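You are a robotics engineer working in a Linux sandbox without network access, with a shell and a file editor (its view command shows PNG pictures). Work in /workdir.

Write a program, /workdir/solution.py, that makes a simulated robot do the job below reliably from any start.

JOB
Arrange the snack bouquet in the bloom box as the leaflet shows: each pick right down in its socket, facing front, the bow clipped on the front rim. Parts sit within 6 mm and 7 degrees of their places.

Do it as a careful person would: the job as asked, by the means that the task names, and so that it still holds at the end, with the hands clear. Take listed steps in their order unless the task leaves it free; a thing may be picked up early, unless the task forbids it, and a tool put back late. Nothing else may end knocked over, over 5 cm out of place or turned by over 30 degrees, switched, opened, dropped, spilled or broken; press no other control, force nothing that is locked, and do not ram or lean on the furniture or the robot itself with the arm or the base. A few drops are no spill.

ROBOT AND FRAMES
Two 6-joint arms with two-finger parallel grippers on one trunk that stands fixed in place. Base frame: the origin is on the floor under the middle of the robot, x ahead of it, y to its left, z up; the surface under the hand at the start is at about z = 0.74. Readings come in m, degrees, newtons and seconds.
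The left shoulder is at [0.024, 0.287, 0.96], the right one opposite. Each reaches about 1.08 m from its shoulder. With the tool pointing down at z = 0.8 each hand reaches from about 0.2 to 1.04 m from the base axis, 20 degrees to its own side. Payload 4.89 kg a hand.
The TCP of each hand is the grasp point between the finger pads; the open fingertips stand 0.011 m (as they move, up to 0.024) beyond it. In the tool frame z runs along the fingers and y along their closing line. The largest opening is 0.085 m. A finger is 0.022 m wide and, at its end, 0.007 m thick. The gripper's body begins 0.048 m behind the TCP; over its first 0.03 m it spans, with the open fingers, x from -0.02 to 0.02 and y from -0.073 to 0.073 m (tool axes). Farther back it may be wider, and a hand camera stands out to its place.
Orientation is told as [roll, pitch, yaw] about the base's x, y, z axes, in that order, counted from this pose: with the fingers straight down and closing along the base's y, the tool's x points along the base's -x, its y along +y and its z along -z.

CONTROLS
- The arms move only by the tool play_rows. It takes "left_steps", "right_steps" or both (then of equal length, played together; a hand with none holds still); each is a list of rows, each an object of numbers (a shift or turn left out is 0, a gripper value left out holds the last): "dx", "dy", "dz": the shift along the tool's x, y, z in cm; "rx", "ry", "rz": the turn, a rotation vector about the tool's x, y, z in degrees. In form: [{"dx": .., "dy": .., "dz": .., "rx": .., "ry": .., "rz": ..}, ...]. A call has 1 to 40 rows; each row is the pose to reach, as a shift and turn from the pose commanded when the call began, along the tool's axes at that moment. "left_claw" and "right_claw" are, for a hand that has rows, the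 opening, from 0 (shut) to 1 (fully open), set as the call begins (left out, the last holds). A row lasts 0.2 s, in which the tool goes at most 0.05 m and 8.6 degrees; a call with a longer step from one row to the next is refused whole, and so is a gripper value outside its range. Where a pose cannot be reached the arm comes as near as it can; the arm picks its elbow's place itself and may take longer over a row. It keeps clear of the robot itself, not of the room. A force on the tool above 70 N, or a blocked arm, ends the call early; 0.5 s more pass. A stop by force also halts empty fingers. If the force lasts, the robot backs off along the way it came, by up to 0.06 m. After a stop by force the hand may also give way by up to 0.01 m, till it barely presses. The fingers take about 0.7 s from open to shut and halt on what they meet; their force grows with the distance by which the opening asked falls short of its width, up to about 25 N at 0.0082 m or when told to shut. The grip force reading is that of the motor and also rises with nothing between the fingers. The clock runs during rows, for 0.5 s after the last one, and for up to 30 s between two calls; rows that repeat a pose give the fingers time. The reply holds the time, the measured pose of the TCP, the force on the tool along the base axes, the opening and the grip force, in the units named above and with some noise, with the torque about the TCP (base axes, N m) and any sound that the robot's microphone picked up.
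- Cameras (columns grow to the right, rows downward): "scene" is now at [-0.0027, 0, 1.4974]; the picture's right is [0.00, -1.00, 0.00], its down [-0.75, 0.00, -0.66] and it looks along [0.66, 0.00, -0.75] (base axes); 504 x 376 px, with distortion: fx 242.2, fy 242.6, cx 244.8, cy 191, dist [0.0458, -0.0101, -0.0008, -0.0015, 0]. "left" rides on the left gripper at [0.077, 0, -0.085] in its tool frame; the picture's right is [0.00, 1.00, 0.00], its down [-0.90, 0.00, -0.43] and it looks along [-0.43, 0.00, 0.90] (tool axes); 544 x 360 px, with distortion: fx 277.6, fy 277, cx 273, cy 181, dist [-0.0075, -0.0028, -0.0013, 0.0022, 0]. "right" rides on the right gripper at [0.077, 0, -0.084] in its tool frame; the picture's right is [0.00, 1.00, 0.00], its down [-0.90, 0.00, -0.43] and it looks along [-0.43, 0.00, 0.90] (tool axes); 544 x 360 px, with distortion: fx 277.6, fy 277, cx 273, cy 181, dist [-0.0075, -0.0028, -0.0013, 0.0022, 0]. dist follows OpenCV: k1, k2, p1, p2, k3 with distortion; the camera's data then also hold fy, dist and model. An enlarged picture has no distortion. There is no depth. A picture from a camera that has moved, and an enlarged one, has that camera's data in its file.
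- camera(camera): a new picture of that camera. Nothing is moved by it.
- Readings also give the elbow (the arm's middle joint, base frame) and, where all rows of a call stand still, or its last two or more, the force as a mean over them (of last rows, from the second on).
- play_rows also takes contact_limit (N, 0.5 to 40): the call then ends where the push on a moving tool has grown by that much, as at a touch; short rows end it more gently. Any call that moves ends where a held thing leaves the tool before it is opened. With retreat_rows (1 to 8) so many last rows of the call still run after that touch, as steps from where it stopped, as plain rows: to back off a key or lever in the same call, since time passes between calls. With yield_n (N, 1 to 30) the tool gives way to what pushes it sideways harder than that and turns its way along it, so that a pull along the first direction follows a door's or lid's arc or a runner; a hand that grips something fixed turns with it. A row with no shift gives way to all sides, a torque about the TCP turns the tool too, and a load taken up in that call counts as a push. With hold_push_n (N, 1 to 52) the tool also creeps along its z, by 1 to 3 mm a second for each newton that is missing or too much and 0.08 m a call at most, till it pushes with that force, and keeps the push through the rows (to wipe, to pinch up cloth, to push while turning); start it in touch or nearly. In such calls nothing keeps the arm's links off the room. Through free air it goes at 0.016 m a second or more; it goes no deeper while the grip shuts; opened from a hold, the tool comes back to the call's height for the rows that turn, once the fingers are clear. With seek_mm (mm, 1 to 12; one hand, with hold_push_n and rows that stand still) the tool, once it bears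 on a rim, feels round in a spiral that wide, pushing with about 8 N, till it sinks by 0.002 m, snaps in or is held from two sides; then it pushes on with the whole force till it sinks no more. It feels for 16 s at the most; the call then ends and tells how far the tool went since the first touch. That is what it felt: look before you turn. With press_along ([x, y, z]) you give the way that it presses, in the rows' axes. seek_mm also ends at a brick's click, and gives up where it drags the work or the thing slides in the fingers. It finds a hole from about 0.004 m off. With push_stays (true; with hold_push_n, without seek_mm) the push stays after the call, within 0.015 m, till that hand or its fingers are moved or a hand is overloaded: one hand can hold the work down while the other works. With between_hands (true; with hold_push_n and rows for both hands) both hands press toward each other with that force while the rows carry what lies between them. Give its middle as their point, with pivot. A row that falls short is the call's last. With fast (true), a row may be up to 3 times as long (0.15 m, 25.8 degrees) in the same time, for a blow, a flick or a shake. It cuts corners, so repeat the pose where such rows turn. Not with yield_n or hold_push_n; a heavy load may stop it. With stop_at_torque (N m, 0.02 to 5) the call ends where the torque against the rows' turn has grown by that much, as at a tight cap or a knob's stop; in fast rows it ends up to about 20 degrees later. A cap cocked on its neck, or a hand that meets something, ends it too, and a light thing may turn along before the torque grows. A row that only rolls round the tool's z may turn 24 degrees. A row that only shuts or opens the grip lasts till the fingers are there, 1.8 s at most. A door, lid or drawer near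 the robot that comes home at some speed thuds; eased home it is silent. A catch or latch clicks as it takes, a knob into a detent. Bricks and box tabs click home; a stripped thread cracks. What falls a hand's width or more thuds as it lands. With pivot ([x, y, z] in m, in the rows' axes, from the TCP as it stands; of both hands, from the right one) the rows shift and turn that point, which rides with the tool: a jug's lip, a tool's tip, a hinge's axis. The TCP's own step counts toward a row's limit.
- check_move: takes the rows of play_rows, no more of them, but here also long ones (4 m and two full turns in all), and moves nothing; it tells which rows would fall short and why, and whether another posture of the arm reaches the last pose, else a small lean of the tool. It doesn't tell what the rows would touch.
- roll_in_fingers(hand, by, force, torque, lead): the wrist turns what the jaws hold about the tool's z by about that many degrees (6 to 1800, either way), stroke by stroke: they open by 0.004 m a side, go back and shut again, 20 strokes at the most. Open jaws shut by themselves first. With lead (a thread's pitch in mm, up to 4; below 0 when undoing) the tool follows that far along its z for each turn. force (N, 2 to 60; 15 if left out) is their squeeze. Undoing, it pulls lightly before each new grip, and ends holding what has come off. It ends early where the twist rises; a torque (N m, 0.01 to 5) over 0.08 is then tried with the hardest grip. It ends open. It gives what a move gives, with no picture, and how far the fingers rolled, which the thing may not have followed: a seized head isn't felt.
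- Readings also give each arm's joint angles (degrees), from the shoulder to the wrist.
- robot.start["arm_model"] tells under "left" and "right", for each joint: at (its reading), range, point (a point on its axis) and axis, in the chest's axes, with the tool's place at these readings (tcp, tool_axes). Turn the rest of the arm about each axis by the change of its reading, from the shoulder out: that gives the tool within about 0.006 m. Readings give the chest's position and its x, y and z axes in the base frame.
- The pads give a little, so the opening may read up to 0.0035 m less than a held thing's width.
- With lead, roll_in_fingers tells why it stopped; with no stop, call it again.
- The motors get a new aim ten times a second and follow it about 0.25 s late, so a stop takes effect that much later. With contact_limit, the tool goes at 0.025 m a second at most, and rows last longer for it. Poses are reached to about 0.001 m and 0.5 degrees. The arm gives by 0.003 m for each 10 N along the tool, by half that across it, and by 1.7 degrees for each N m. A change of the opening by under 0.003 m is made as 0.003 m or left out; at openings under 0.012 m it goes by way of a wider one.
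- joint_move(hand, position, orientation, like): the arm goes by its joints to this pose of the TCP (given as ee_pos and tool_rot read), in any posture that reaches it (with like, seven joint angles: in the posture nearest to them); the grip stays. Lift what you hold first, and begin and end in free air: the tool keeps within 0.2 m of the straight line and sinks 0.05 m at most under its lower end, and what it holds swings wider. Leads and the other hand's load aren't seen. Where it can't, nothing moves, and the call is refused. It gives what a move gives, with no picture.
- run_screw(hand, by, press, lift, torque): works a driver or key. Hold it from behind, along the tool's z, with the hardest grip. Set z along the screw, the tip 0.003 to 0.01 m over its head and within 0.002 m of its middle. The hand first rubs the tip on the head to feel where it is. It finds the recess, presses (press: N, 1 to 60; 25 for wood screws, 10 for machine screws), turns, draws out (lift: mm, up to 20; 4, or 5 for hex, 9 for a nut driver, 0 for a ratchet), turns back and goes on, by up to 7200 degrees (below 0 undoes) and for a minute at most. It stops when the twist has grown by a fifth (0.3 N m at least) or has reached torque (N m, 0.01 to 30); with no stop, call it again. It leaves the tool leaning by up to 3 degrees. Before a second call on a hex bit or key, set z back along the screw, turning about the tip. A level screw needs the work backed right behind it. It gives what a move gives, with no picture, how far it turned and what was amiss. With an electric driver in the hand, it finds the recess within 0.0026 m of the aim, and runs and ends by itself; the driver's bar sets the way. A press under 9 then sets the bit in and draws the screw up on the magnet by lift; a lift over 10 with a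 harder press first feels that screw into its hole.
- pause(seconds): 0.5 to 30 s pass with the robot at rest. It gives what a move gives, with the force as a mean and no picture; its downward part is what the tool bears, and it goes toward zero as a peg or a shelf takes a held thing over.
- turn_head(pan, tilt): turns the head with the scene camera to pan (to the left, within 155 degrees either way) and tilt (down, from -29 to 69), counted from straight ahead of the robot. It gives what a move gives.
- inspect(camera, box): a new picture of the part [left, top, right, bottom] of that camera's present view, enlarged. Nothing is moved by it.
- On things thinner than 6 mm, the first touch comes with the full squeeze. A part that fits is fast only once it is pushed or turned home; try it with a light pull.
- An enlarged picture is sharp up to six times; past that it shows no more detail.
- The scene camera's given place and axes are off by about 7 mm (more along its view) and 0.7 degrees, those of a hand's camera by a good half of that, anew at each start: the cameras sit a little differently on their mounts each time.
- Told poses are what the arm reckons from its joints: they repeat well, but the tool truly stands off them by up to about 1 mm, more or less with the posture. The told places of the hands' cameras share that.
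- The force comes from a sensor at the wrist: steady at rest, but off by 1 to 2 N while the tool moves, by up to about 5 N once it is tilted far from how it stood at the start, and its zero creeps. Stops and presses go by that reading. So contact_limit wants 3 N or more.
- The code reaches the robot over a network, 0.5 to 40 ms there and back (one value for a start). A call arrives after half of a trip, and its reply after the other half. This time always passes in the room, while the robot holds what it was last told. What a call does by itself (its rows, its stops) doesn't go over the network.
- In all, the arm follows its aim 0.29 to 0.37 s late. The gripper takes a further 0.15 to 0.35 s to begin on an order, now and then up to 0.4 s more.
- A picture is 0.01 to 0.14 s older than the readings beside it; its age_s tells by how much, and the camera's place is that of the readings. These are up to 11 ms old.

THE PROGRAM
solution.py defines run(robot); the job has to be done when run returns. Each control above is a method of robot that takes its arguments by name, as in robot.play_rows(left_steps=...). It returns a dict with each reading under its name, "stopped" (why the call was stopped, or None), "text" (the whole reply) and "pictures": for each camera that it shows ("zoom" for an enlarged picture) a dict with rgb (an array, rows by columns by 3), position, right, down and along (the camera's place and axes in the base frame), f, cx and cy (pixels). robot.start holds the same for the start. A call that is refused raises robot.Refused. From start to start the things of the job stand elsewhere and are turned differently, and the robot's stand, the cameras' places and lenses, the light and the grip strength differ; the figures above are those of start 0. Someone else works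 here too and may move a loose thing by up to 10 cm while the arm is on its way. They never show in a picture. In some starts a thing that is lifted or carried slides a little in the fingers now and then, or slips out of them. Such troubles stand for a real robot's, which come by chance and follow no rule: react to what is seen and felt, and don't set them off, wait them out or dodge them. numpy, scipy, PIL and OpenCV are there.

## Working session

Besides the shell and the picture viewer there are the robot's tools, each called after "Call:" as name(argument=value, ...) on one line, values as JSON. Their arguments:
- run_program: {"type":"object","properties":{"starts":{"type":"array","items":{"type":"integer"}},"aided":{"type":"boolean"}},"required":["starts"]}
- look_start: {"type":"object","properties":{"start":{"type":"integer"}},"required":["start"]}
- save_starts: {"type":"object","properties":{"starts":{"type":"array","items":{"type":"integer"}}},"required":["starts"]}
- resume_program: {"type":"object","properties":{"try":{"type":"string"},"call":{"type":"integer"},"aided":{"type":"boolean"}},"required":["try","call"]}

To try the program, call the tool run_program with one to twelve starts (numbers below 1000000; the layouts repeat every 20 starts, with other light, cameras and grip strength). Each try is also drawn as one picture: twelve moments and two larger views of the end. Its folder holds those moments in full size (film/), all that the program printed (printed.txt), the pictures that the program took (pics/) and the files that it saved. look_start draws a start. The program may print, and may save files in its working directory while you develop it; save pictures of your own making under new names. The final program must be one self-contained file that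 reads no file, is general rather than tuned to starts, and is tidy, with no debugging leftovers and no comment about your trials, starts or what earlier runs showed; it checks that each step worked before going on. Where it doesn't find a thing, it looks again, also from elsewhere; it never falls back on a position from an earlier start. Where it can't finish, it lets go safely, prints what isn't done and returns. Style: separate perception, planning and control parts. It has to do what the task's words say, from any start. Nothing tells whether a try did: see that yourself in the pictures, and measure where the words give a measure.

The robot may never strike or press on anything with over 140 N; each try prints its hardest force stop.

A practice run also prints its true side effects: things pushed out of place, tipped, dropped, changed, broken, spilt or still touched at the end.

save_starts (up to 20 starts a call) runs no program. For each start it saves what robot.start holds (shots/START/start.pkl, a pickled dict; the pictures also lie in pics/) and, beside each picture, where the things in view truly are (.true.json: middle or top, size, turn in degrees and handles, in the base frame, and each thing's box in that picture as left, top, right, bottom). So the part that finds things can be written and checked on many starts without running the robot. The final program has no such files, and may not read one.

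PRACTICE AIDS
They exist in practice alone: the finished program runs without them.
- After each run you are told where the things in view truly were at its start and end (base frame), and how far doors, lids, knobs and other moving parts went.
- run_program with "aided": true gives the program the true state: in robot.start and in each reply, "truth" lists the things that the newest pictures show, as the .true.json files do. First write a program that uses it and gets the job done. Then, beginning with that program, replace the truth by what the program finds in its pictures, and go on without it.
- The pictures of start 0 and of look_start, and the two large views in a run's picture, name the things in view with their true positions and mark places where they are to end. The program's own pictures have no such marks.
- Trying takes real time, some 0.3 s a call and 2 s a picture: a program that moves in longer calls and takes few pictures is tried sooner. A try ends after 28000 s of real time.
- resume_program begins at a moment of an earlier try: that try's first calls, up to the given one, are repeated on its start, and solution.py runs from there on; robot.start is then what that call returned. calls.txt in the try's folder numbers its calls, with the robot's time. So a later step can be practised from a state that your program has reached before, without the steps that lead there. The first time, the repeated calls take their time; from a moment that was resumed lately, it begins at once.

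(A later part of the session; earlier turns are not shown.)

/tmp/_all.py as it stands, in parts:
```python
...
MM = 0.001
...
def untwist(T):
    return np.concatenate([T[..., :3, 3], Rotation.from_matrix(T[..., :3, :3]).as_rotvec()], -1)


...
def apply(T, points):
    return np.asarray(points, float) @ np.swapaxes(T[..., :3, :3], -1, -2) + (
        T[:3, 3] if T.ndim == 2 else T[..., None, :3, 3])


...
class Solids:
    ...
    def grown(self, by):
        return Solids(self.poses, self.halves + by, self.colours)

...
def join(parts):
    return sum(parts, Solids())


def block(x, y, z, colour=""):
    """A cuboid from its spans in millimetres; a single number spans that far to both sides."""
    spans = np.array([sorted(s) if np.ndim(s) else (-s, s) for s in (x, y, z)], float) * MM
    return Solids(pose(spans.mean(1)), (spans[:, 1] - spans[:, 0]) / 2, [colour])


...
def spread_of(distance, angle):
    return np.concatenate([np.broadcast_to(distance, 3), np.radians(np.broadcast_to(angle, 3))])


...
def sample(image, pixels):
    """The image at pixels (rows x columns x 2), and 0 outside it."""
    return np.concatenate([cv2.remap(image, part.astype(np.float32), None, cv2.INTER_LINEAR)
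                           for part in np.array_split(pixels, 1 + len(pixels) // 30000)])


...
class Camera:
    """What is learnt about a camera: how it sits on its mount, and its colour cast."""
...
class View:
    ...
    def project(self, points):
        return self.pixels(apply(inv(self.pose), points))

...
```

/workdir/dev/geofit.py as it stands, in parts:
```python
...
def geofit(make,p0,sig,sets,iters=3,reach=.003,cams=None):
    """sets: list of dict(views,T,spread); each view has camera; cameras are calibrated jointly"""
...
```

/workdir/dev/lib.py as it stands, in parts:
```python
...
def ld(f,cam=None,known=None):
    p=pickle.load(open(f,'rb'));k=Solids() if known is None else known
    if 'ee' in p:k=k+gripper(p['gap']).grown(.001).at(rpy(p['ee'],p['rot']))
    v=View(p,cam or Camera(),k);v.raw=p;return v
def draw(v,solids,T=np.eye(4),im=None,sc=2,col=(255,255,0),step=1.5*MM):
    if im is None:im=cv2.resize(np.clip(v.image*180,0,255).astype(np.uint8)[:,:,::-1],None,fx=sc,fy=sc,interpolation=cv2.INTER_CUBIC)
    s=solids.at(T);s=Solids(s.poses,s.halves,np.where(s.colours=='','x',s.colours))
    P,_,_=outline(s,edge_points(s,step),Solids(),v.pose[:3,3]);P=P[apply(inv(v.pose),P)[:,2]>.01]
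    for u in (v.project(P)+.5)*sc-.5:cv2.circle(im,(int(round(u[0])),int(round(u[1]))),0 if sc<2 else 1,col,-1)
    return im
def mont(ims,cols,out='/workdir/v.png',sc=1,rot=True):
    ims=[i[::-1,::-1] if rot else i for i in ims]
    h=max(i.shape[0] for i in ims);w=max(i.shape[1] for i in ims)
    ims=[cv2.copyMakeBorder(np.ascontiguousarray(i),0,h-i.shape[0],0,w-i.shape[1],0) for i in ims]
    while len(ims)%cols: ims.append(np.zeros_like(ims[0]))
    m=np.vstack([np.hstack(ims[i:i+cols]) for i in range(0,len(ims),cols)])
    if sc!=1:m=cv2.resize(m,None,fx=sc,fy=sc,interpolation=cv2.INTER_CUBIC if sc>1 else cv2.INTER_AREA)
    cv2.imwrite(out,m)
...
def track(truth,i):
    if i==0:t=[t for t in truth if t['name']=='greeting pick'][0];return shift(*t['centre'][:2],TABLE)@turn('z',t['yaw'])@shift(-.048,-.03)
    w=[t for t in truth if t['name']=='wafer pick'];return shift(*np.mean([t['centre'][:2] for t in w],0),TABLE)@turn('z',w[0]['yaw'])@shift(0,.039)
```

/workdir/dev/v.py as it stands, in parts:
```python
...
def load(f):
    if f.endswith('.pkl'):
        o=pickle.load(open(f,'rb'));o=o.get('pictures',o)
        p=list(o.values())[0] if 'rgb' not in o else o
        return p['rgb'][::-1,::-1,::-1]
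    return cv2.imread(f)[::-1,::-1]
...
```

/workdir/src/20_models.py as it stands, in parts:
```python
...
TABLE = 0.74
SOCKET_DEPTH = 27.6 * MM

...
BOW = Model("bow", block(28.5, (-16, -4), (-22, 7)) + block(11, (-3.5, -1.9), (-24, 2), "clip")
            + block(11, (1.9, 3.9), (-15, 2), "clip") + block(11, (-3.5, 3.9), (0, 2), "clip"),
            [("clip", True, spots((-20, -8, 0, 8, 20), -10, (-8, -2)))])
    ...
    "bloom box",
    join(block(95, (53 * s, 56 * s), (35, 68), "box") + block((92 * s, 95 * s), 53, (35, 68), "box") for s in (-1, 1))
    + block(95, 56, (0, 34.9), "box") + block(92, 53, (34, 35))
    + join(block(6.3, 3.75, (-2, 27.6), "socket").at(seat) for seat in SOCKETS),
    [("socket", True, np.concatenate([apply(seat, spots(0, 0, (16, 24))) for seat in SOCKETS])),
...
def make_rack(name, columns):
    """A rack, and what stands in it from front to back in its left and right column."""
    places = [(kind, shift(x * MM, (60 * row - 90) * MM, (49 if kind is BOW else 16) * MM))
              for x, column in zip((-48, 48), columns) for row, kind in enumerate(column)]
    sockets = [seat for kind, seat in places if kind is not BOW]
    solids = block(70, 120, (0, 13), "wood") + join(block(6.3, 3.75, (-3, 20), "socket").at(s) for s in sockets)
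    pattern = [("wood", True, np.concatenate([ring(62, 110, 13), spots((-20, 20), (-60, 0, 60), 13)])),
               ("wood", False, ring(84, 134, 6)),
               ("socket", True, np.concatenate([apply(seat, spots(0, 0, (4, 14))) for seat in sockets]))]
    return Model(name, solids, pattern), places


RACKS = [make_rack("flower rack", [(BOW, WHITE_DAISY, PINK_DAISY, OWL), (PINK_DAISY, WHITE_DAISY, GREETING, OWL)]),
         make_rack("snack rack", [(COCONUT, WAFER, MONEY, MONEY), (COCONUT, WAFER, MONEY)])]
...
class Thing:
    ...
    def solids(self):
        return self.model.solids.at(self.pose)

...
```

View /workdir/v.png

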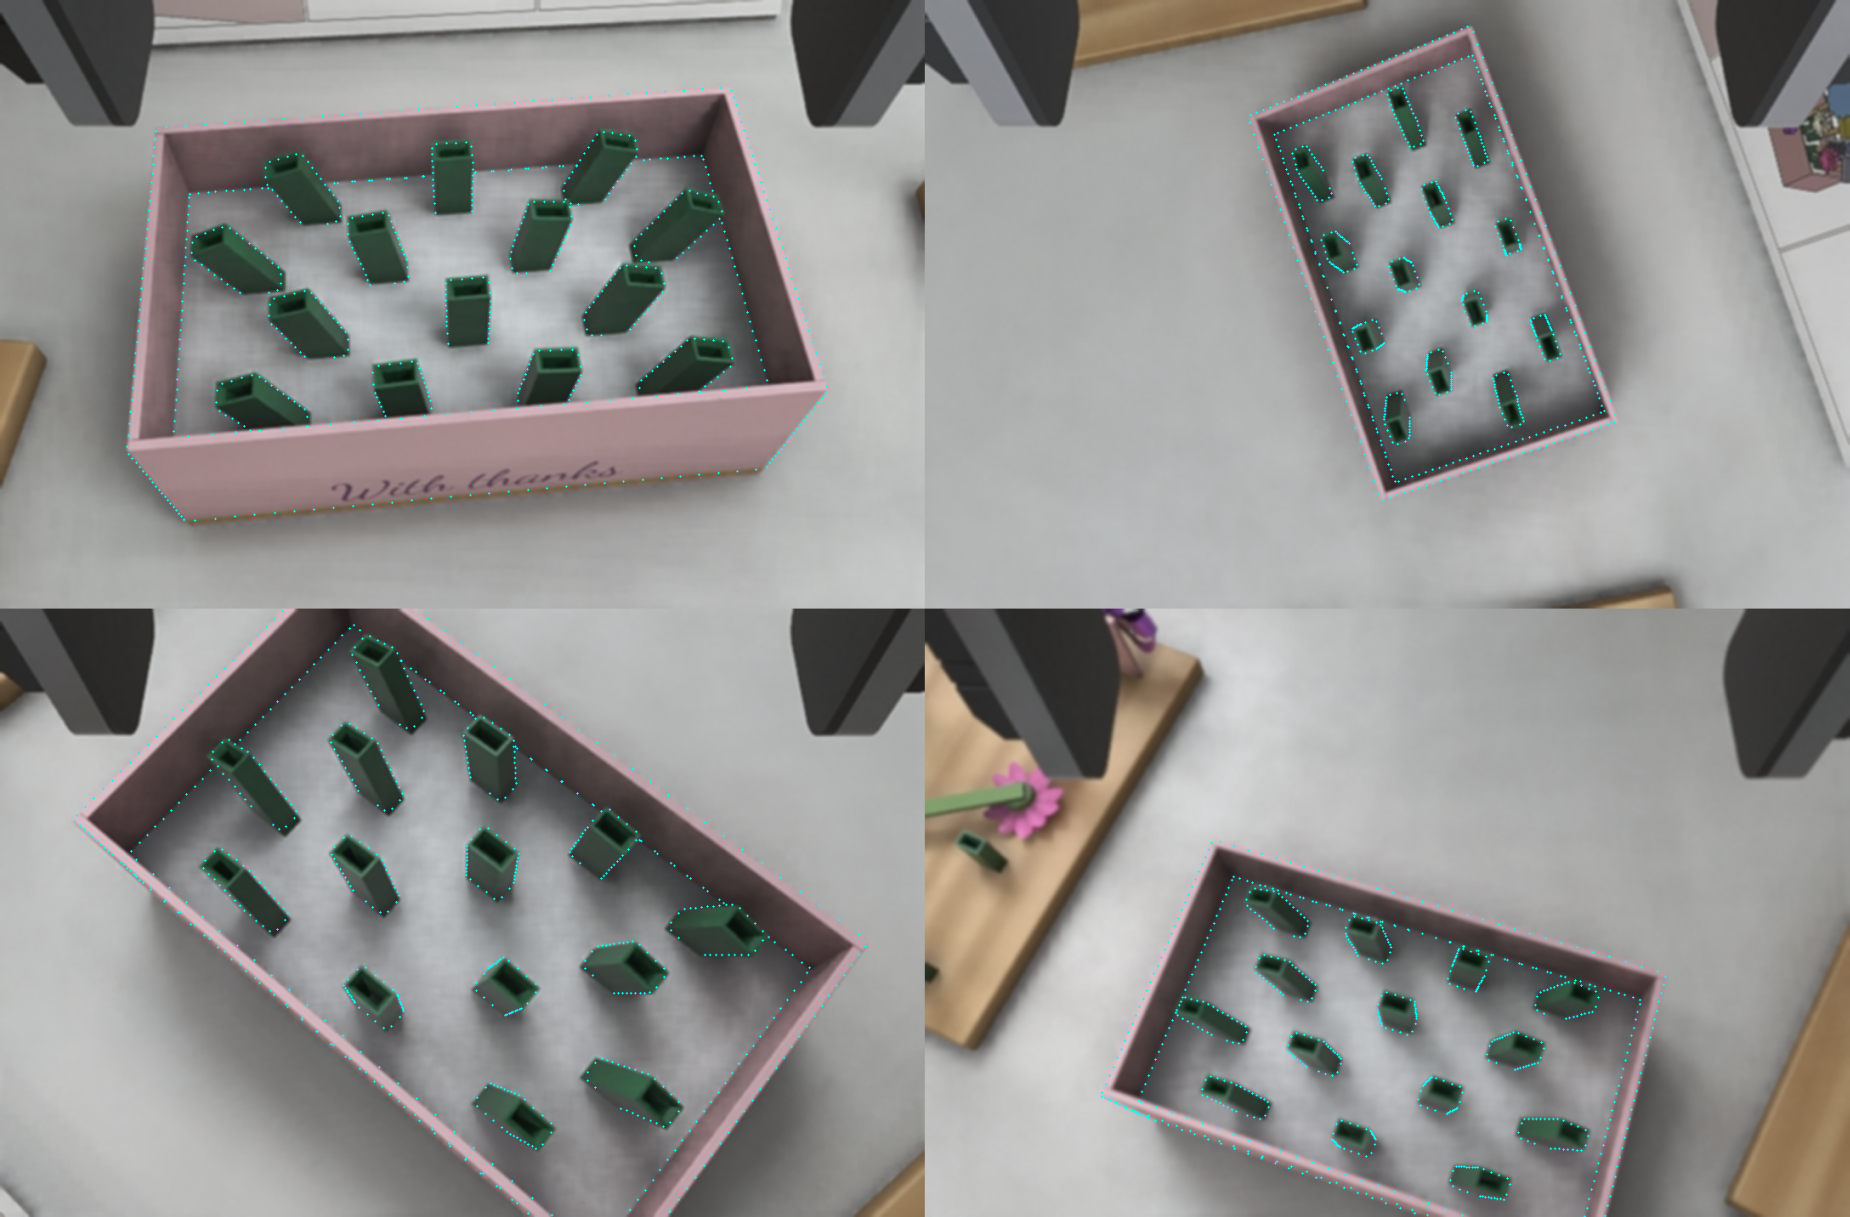

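```bash
cd /workdir; python3 - <<'E'
s=open('src/20_models.py').read()
s=s.replace('''(35, 68), "box") + block((92 * s, 95 * s), 53, (35, 68), "box") for s in (-1, 1))
    + block(95, 56, (0, 34.9), "box") + block(92, 53, (34, 35))
    + join(block(6.3, 3.75, (-2, 27.6), "socket")''','''(36, 68), "box") + block((92 * s, 95 * s), 53, (36, 68), "box") for s in (-1, 1))
    + block(95, 56, (1, 35.9), "box") + block(95.3, 56.3, (0, 9)) + block(92, 53, (35, 36))
    + join(block(6.35, 3.7, (-4, 27.8), "socket")''').replace('27.6 * MM','27.8 * MM')
open('src/20_models.py','w').write(s)
E
cat > /tmp/t3.py <<'E'
import sys;sys.path.insert(0,'/workdir/dev')
from geofit import *
ims=[]
for i,nm in enumerate(('rrack','lrack')):
    M,places=RACKS[i];sets=[]
    for d in ('007_start1','007_start2','007_start7','008_start6','008_start9','008_start12','008_start16'):
        tr=pickle.load(open(f'/workdir/runs/{d}/truth.pk','rb'));T=track(tr,i);cam=Camera()
        kn=join(k.solids.grown(.003).at(T@s) for k,s in places)
        vs=[ld(f,cam,kn) for f in sorted(glob.glob(f'/workdir/runs/{d}/{nm}*.pkl'))]
        if len(vs)<3:continue
        F=fit(vs,M.solids,T,spread_of(.01,3)*LEVEL,.008,spread_of(.005,.5));cam.mount=F.mount;sets.append(dict(views=vs,T=F.pose));print(d,untwist(inv(T)@F.pose)[[0,1,5]]*1000,F.share)
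    def make(p):
        x0,x1,y0,y1,H,top,sx,sy=p
        return block((x0,x1),(y0,y1),(0,H),'wood')+join(block(sx,sy,(-6,top-16),'socket').at(s) for k,s in places if k is not BOW)
    p=geofit(make,[-70,70,-120,120,13,36,6.35,3.7],np.array([5,5,5,5,3,3,1,1]),sets,4,.008)
    ims+=[draw(v,make(p),s['T'],step=3*MM) for s in sets[1:3] for v in s['views'][1:2]]
mont(ims,2,sc=.8)
E
time python3 /tmp/t3.py
```

```text
007_start1 [ 2.78 -3.17 -5.34] 0.2625250501002004
007_start2 [-0.28  8.85 -7.55] 0.30120481927710846
007_start7 [0.33 8.31 2.31] 0.26024096385542167
008_start6 [ 4.79 18.21  2.96] 0.5
008_start9 [ 3.67 -0.88 -5.07] 0.24752475247524752
008_start12 [17.36  2.4  -8.6 ] 0.2685810810810811
008_start16 [ 5.08  1.71 20.21] 0.3204819277108434
0 med 0.386 [ -70.68   73.17 -118.17  121.01   10.31   35.58    6.08    3.92]Traceback (most recent call last):
  File "/tmp/t3.py", line 15, in <module>
    p=geofit(make,[-70,70,-120,120,13,36,6.35,3.7],np.array([5,5,5,5,3,3,1,1]),sets,4,.008)
  File "/workdir/dev/geofit.py", line 17, in geofit
    U=np.einsum('ni,nij->nj',P-S.poses[idx,:3,3],S.poses[idx,:3,:3])/S.halves[idx]
                               ~~~~~~~^^^^^^^^^^
IndexError: arrays used as indices must be of integer (or boolean) type

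real	0m6.600s
user	0m7.345s
sys	0m0.233s
```

View /workdir/v.png

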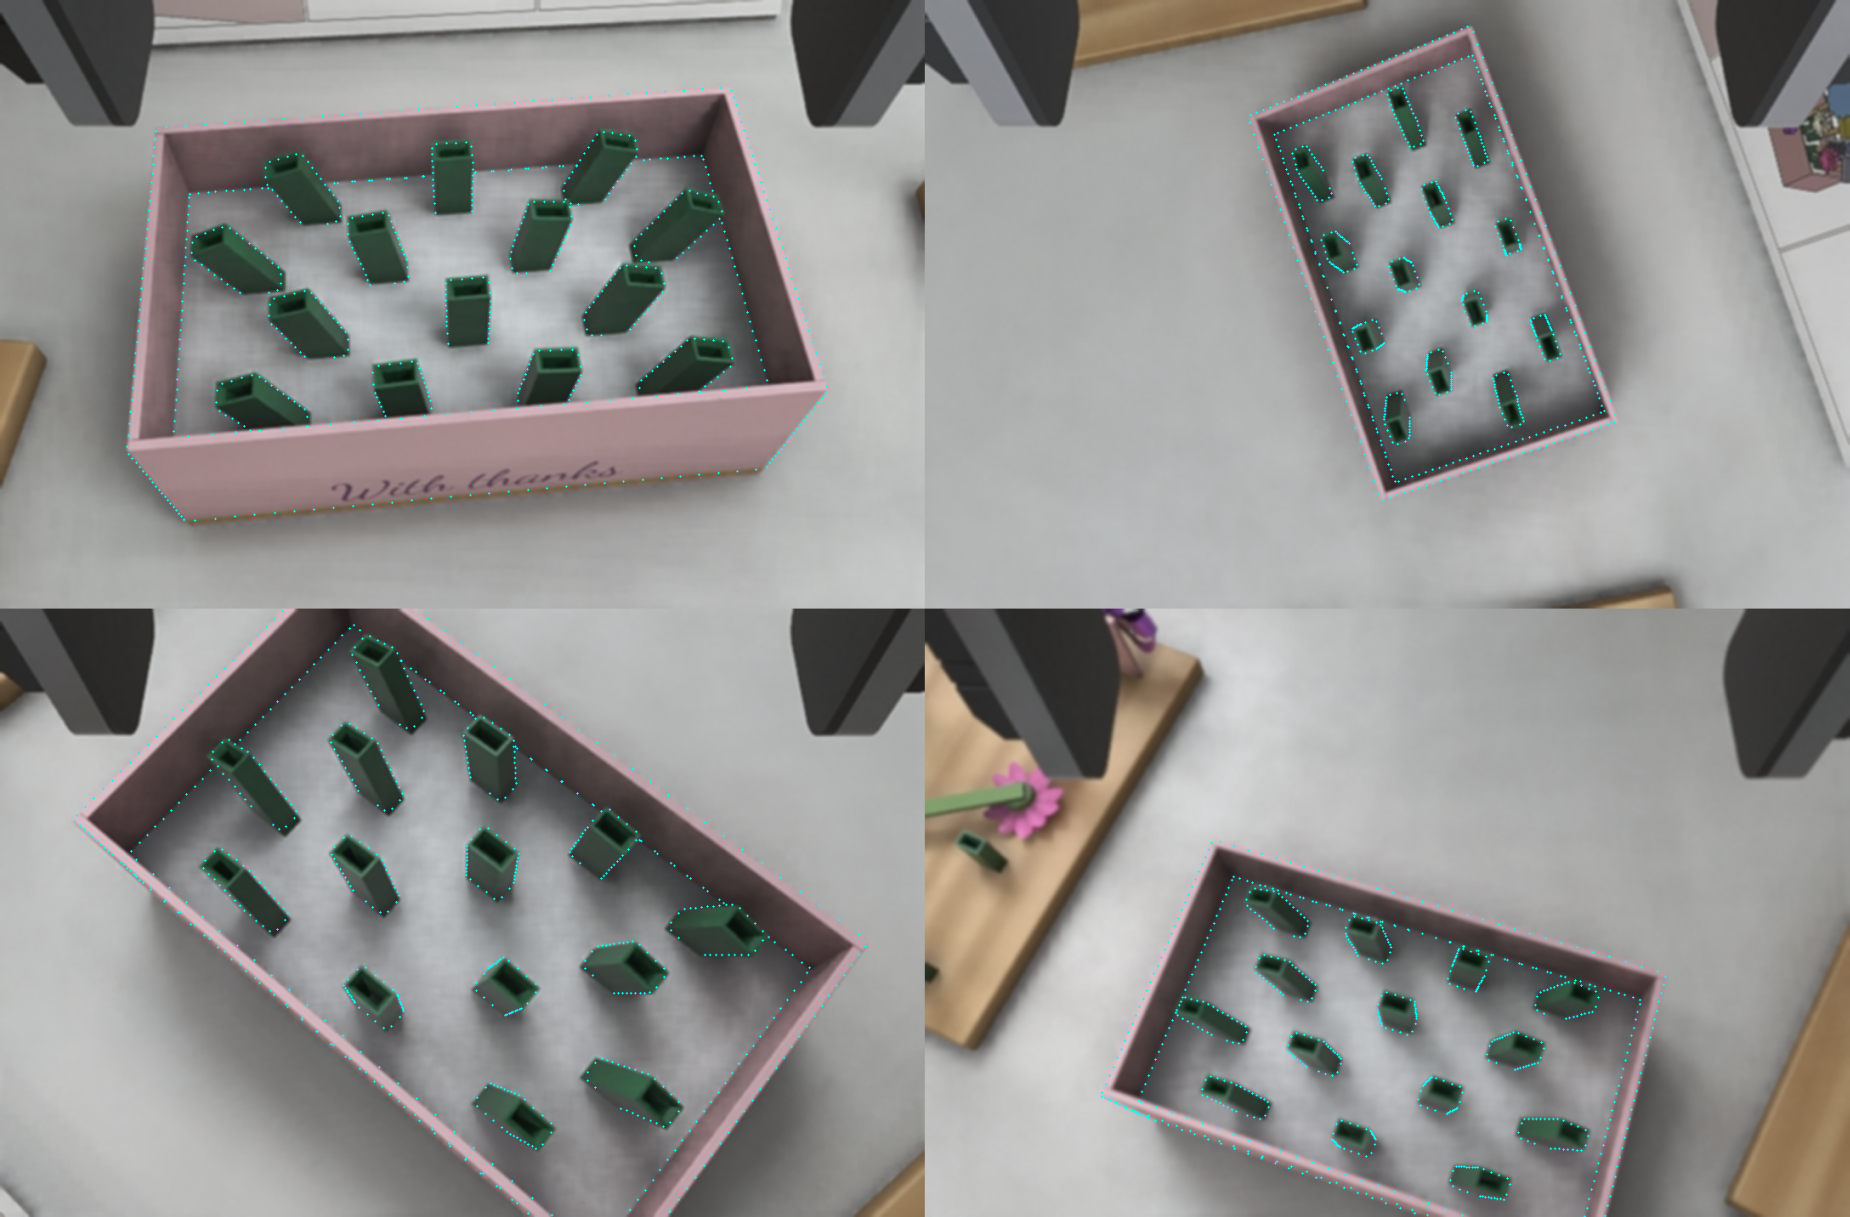

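```bash
cd /workdir; cat > /tmp/t4.py <<'E'
import sys;sys.path.insert(0,'/workdir/dev')
from lib import *
ims=[]
for i,nm in enumerate(('rrack','lrack')):
  for d in ('007_start1','008_start6'):
    tr=pickle.load(open(f'/workdir/runs/{d}/truth.pk','rb'));T=track(tr,i)
    for f in sorted(glob.glob(f'/workdir/runs/{d}/{nm}*.pkl'))[::2]:
        v=ld(f);xs=np.arange(-110,110,.5);ys=np.arange(150,-150,-.5);P=np.stack([*np.meshgrid(xs,ys),np.full((600,440),14)],-1)*MM
        im=np.clip(sample(v.image,v.project(apply(T,P)))*180,0,255).astype(np.uint8)[:,:,::-1].copy()
        for x in(-80,-48,48,80):cv2.line(im,(220+2*x,0),(220+2*x,600),(255,255,0),1)
        for y in(-120,-90,-30,30,90,120):cv2.line(im,(0,300-2*y),(440,300-2*y),(255,255,0),1)
        ims.append(im)
mont(ims,4,rot=False)
E
python3 /tmp/t4.py
```

```text
(no output)
```

View /workdir/v.png

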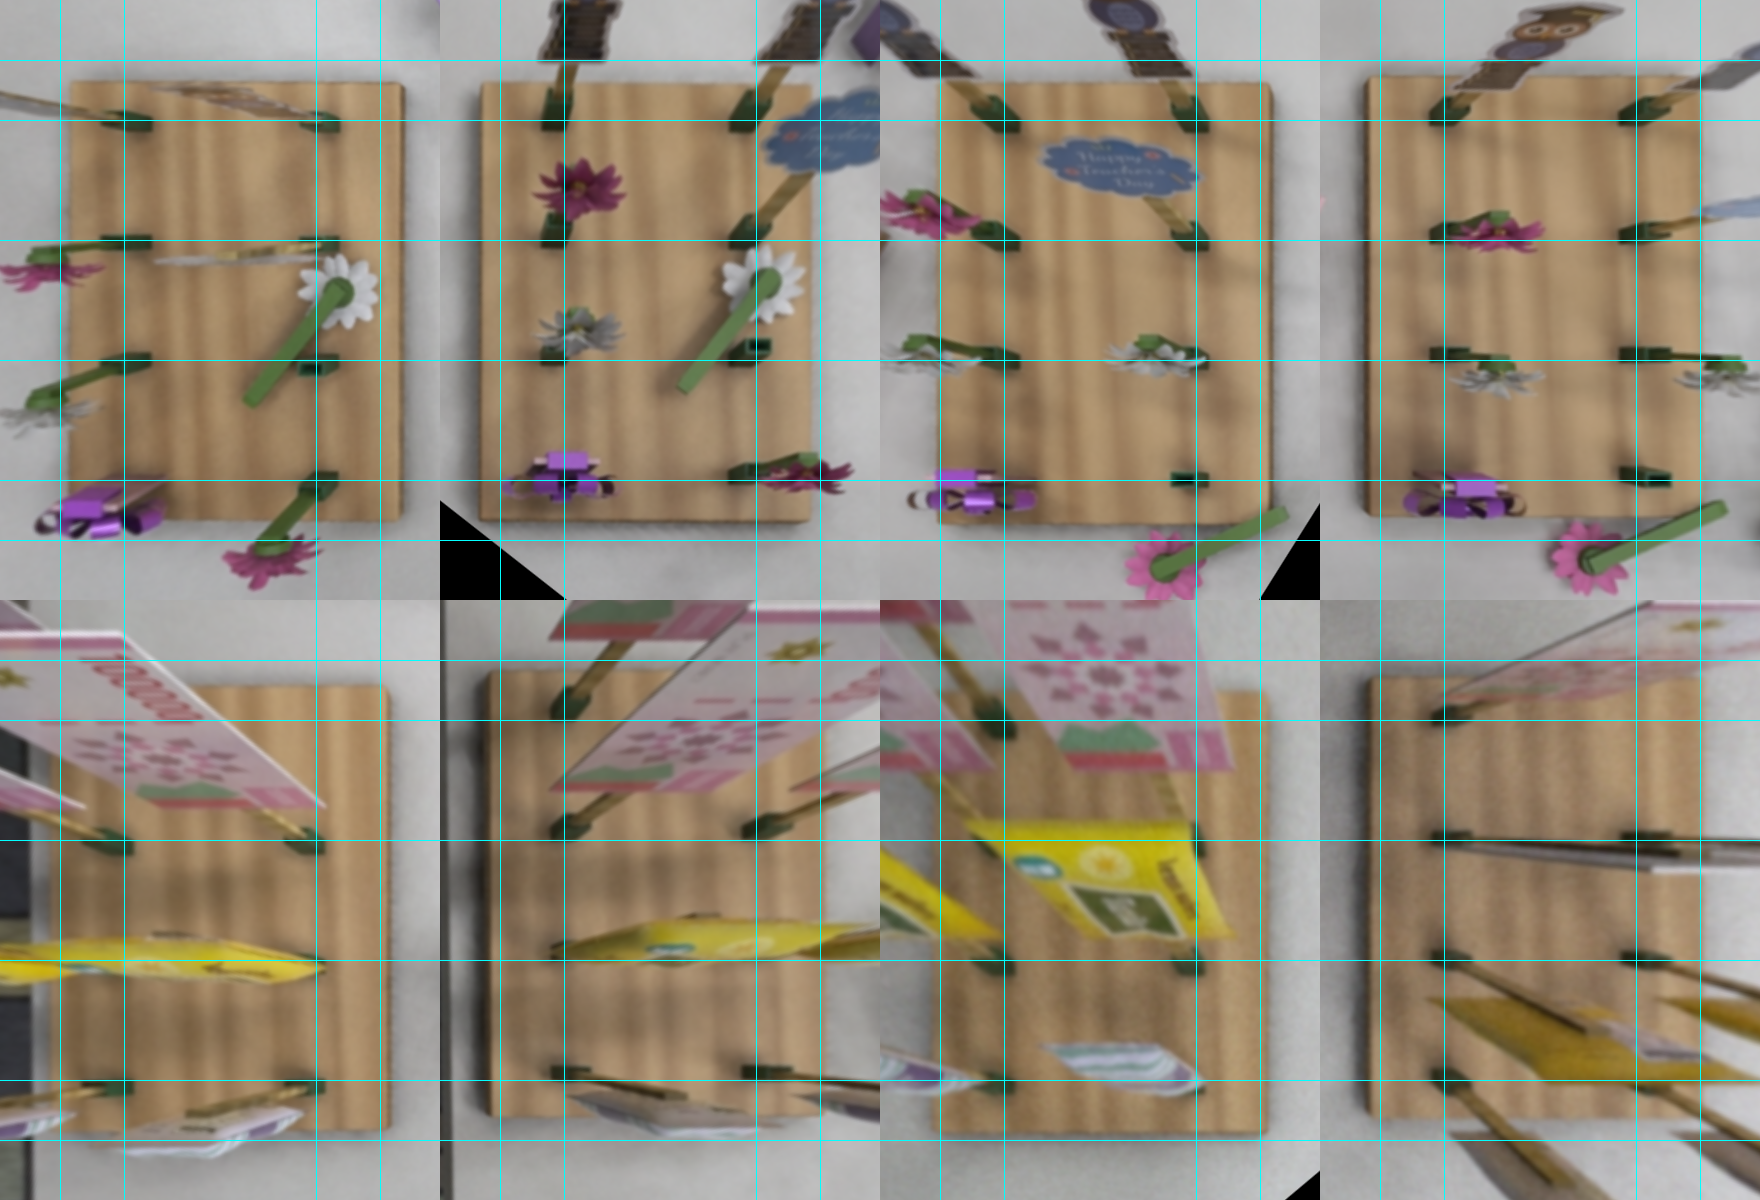

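```bash
cd /workdir; sed -i 's/block(70, 120, (0, 13), "wood")/block(83, 110, (0, 14), "wood")/; s/ring(62, 110, 13), spots((-20, 20), (-60, 0, 60), 13)/ring(75, 102, 14), spots((-20, 20), (-60, 0, 60), 14)/; s/ring(84, 134, 6)/ring(97, 124, 7)/' src/20_models.py; sed -i 's/\[-70,70,-120,120,13,36/[-83,83,-110,110,14,36/; s/sets,4,.008)/sets,3,.003)/; s/^mont(ims,2,sc=.8)/mont(ims,2,sc=.6)/' /tmp/t3.py; time python3 /tmp/t3.py
```

```text
007_start1 [ 0.98  2.74 -5.55] 0.7423469387755102
007_start2 [ 1.48  2.84 -7.08] 0.6229946524064172
007_start7 [0.84 2.11 4.22] 0.6957746478873239
008_start6 [ 0.11  1.79 -1.06] 0.71671388101983
008_start9 [ 0.71  1.7  -3.82] 0.7395209580838323
008_start12 [ 0.49  2.51 -5.  ] 0.7113702623906706
008_start16 [ 0.64  1.66 17.63] 0.7787356321839081
0 med 0.254 [ -83.09   83.57 -110.32  110.48   13.51   34.89    5.33    3.59]
1 med 0.218 [ -83.88   82.86 -110.48  110.61   13.69   34.4     4.79    3.59]
2 med 0.205 [ -84.59   82.35 -110.69  110.75   13.68   34.26    4.02    3.6 ]
[ -4.9   -6.57  -2.55 -24.77   1.42   3.33]
[ -7.03 -12.03   5.91  -9.66  11.16   9.27]
[  2.95  -8.38   4.58 -11.26   2.77  -0.34]
[-1.92  2.83 -0.82  1.76  1.16  1.94]
[-1.48  2.43  9.04 -3.57 -1.51 -0.62]
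[-2.61 -1.75  1.75 -3.99 -8.96 -2.46]
[ 0.6   0.43  2.57 -5.78 -6.87 -3.01]
007_start1 [ 1.53 -0.07  1.72] 0.7816593886462883
007_start2 [  2.31  -0.64 -12.26] 0.6765799256505576
007_start7 [ 0.3  -1.41 -7.77] 0.7773109243697479
008_start6 [ 1.44 -1.87 -3.7 ] 0.6355421686746988
008_start9 [ 0.09 -0.82  1.65] 0.8063063063063063
008_start12 [ 2.   -0.82 -3.28] 0.673728813559322
008_start16 [ 2.37 -1.17 -0.63] 0.649402390438247
0 med 0.233 [ -84.89   83.21 -110.91  111.79    9.78   36.08    5.26    3.64]
1 med 0.225 [ -85.17   83.58 -111.12  112.77    7.95   36.16    4.83    3.71]
2 med 0.195 [ -85.4    83.86 -111.31  113.62    6.22   36.21    4.85    3.82]
[  1.91  -9.31   2.51 -13.03 -12.    -7.48]
[ -0.47 -14.81  -1.21  -9.85   2.89   3.35]
[  0.82  -8.27  14.61 -18.5   -1.67  -2.04]
[ -6.08 -11.22   0.74 -21.38   5.32   4.91]
[-0.99 -6.61  5.52 -8.66  0.41  0.62]
[ 2.67 -7.97  0.26 -7.71 -0.29 -2.11]
[ -2.17  -8.2   11.58 -15.41  -2.8    0.4 ]
real	0m27.384s
user	0m32.571s
sys	0m0.156s
```

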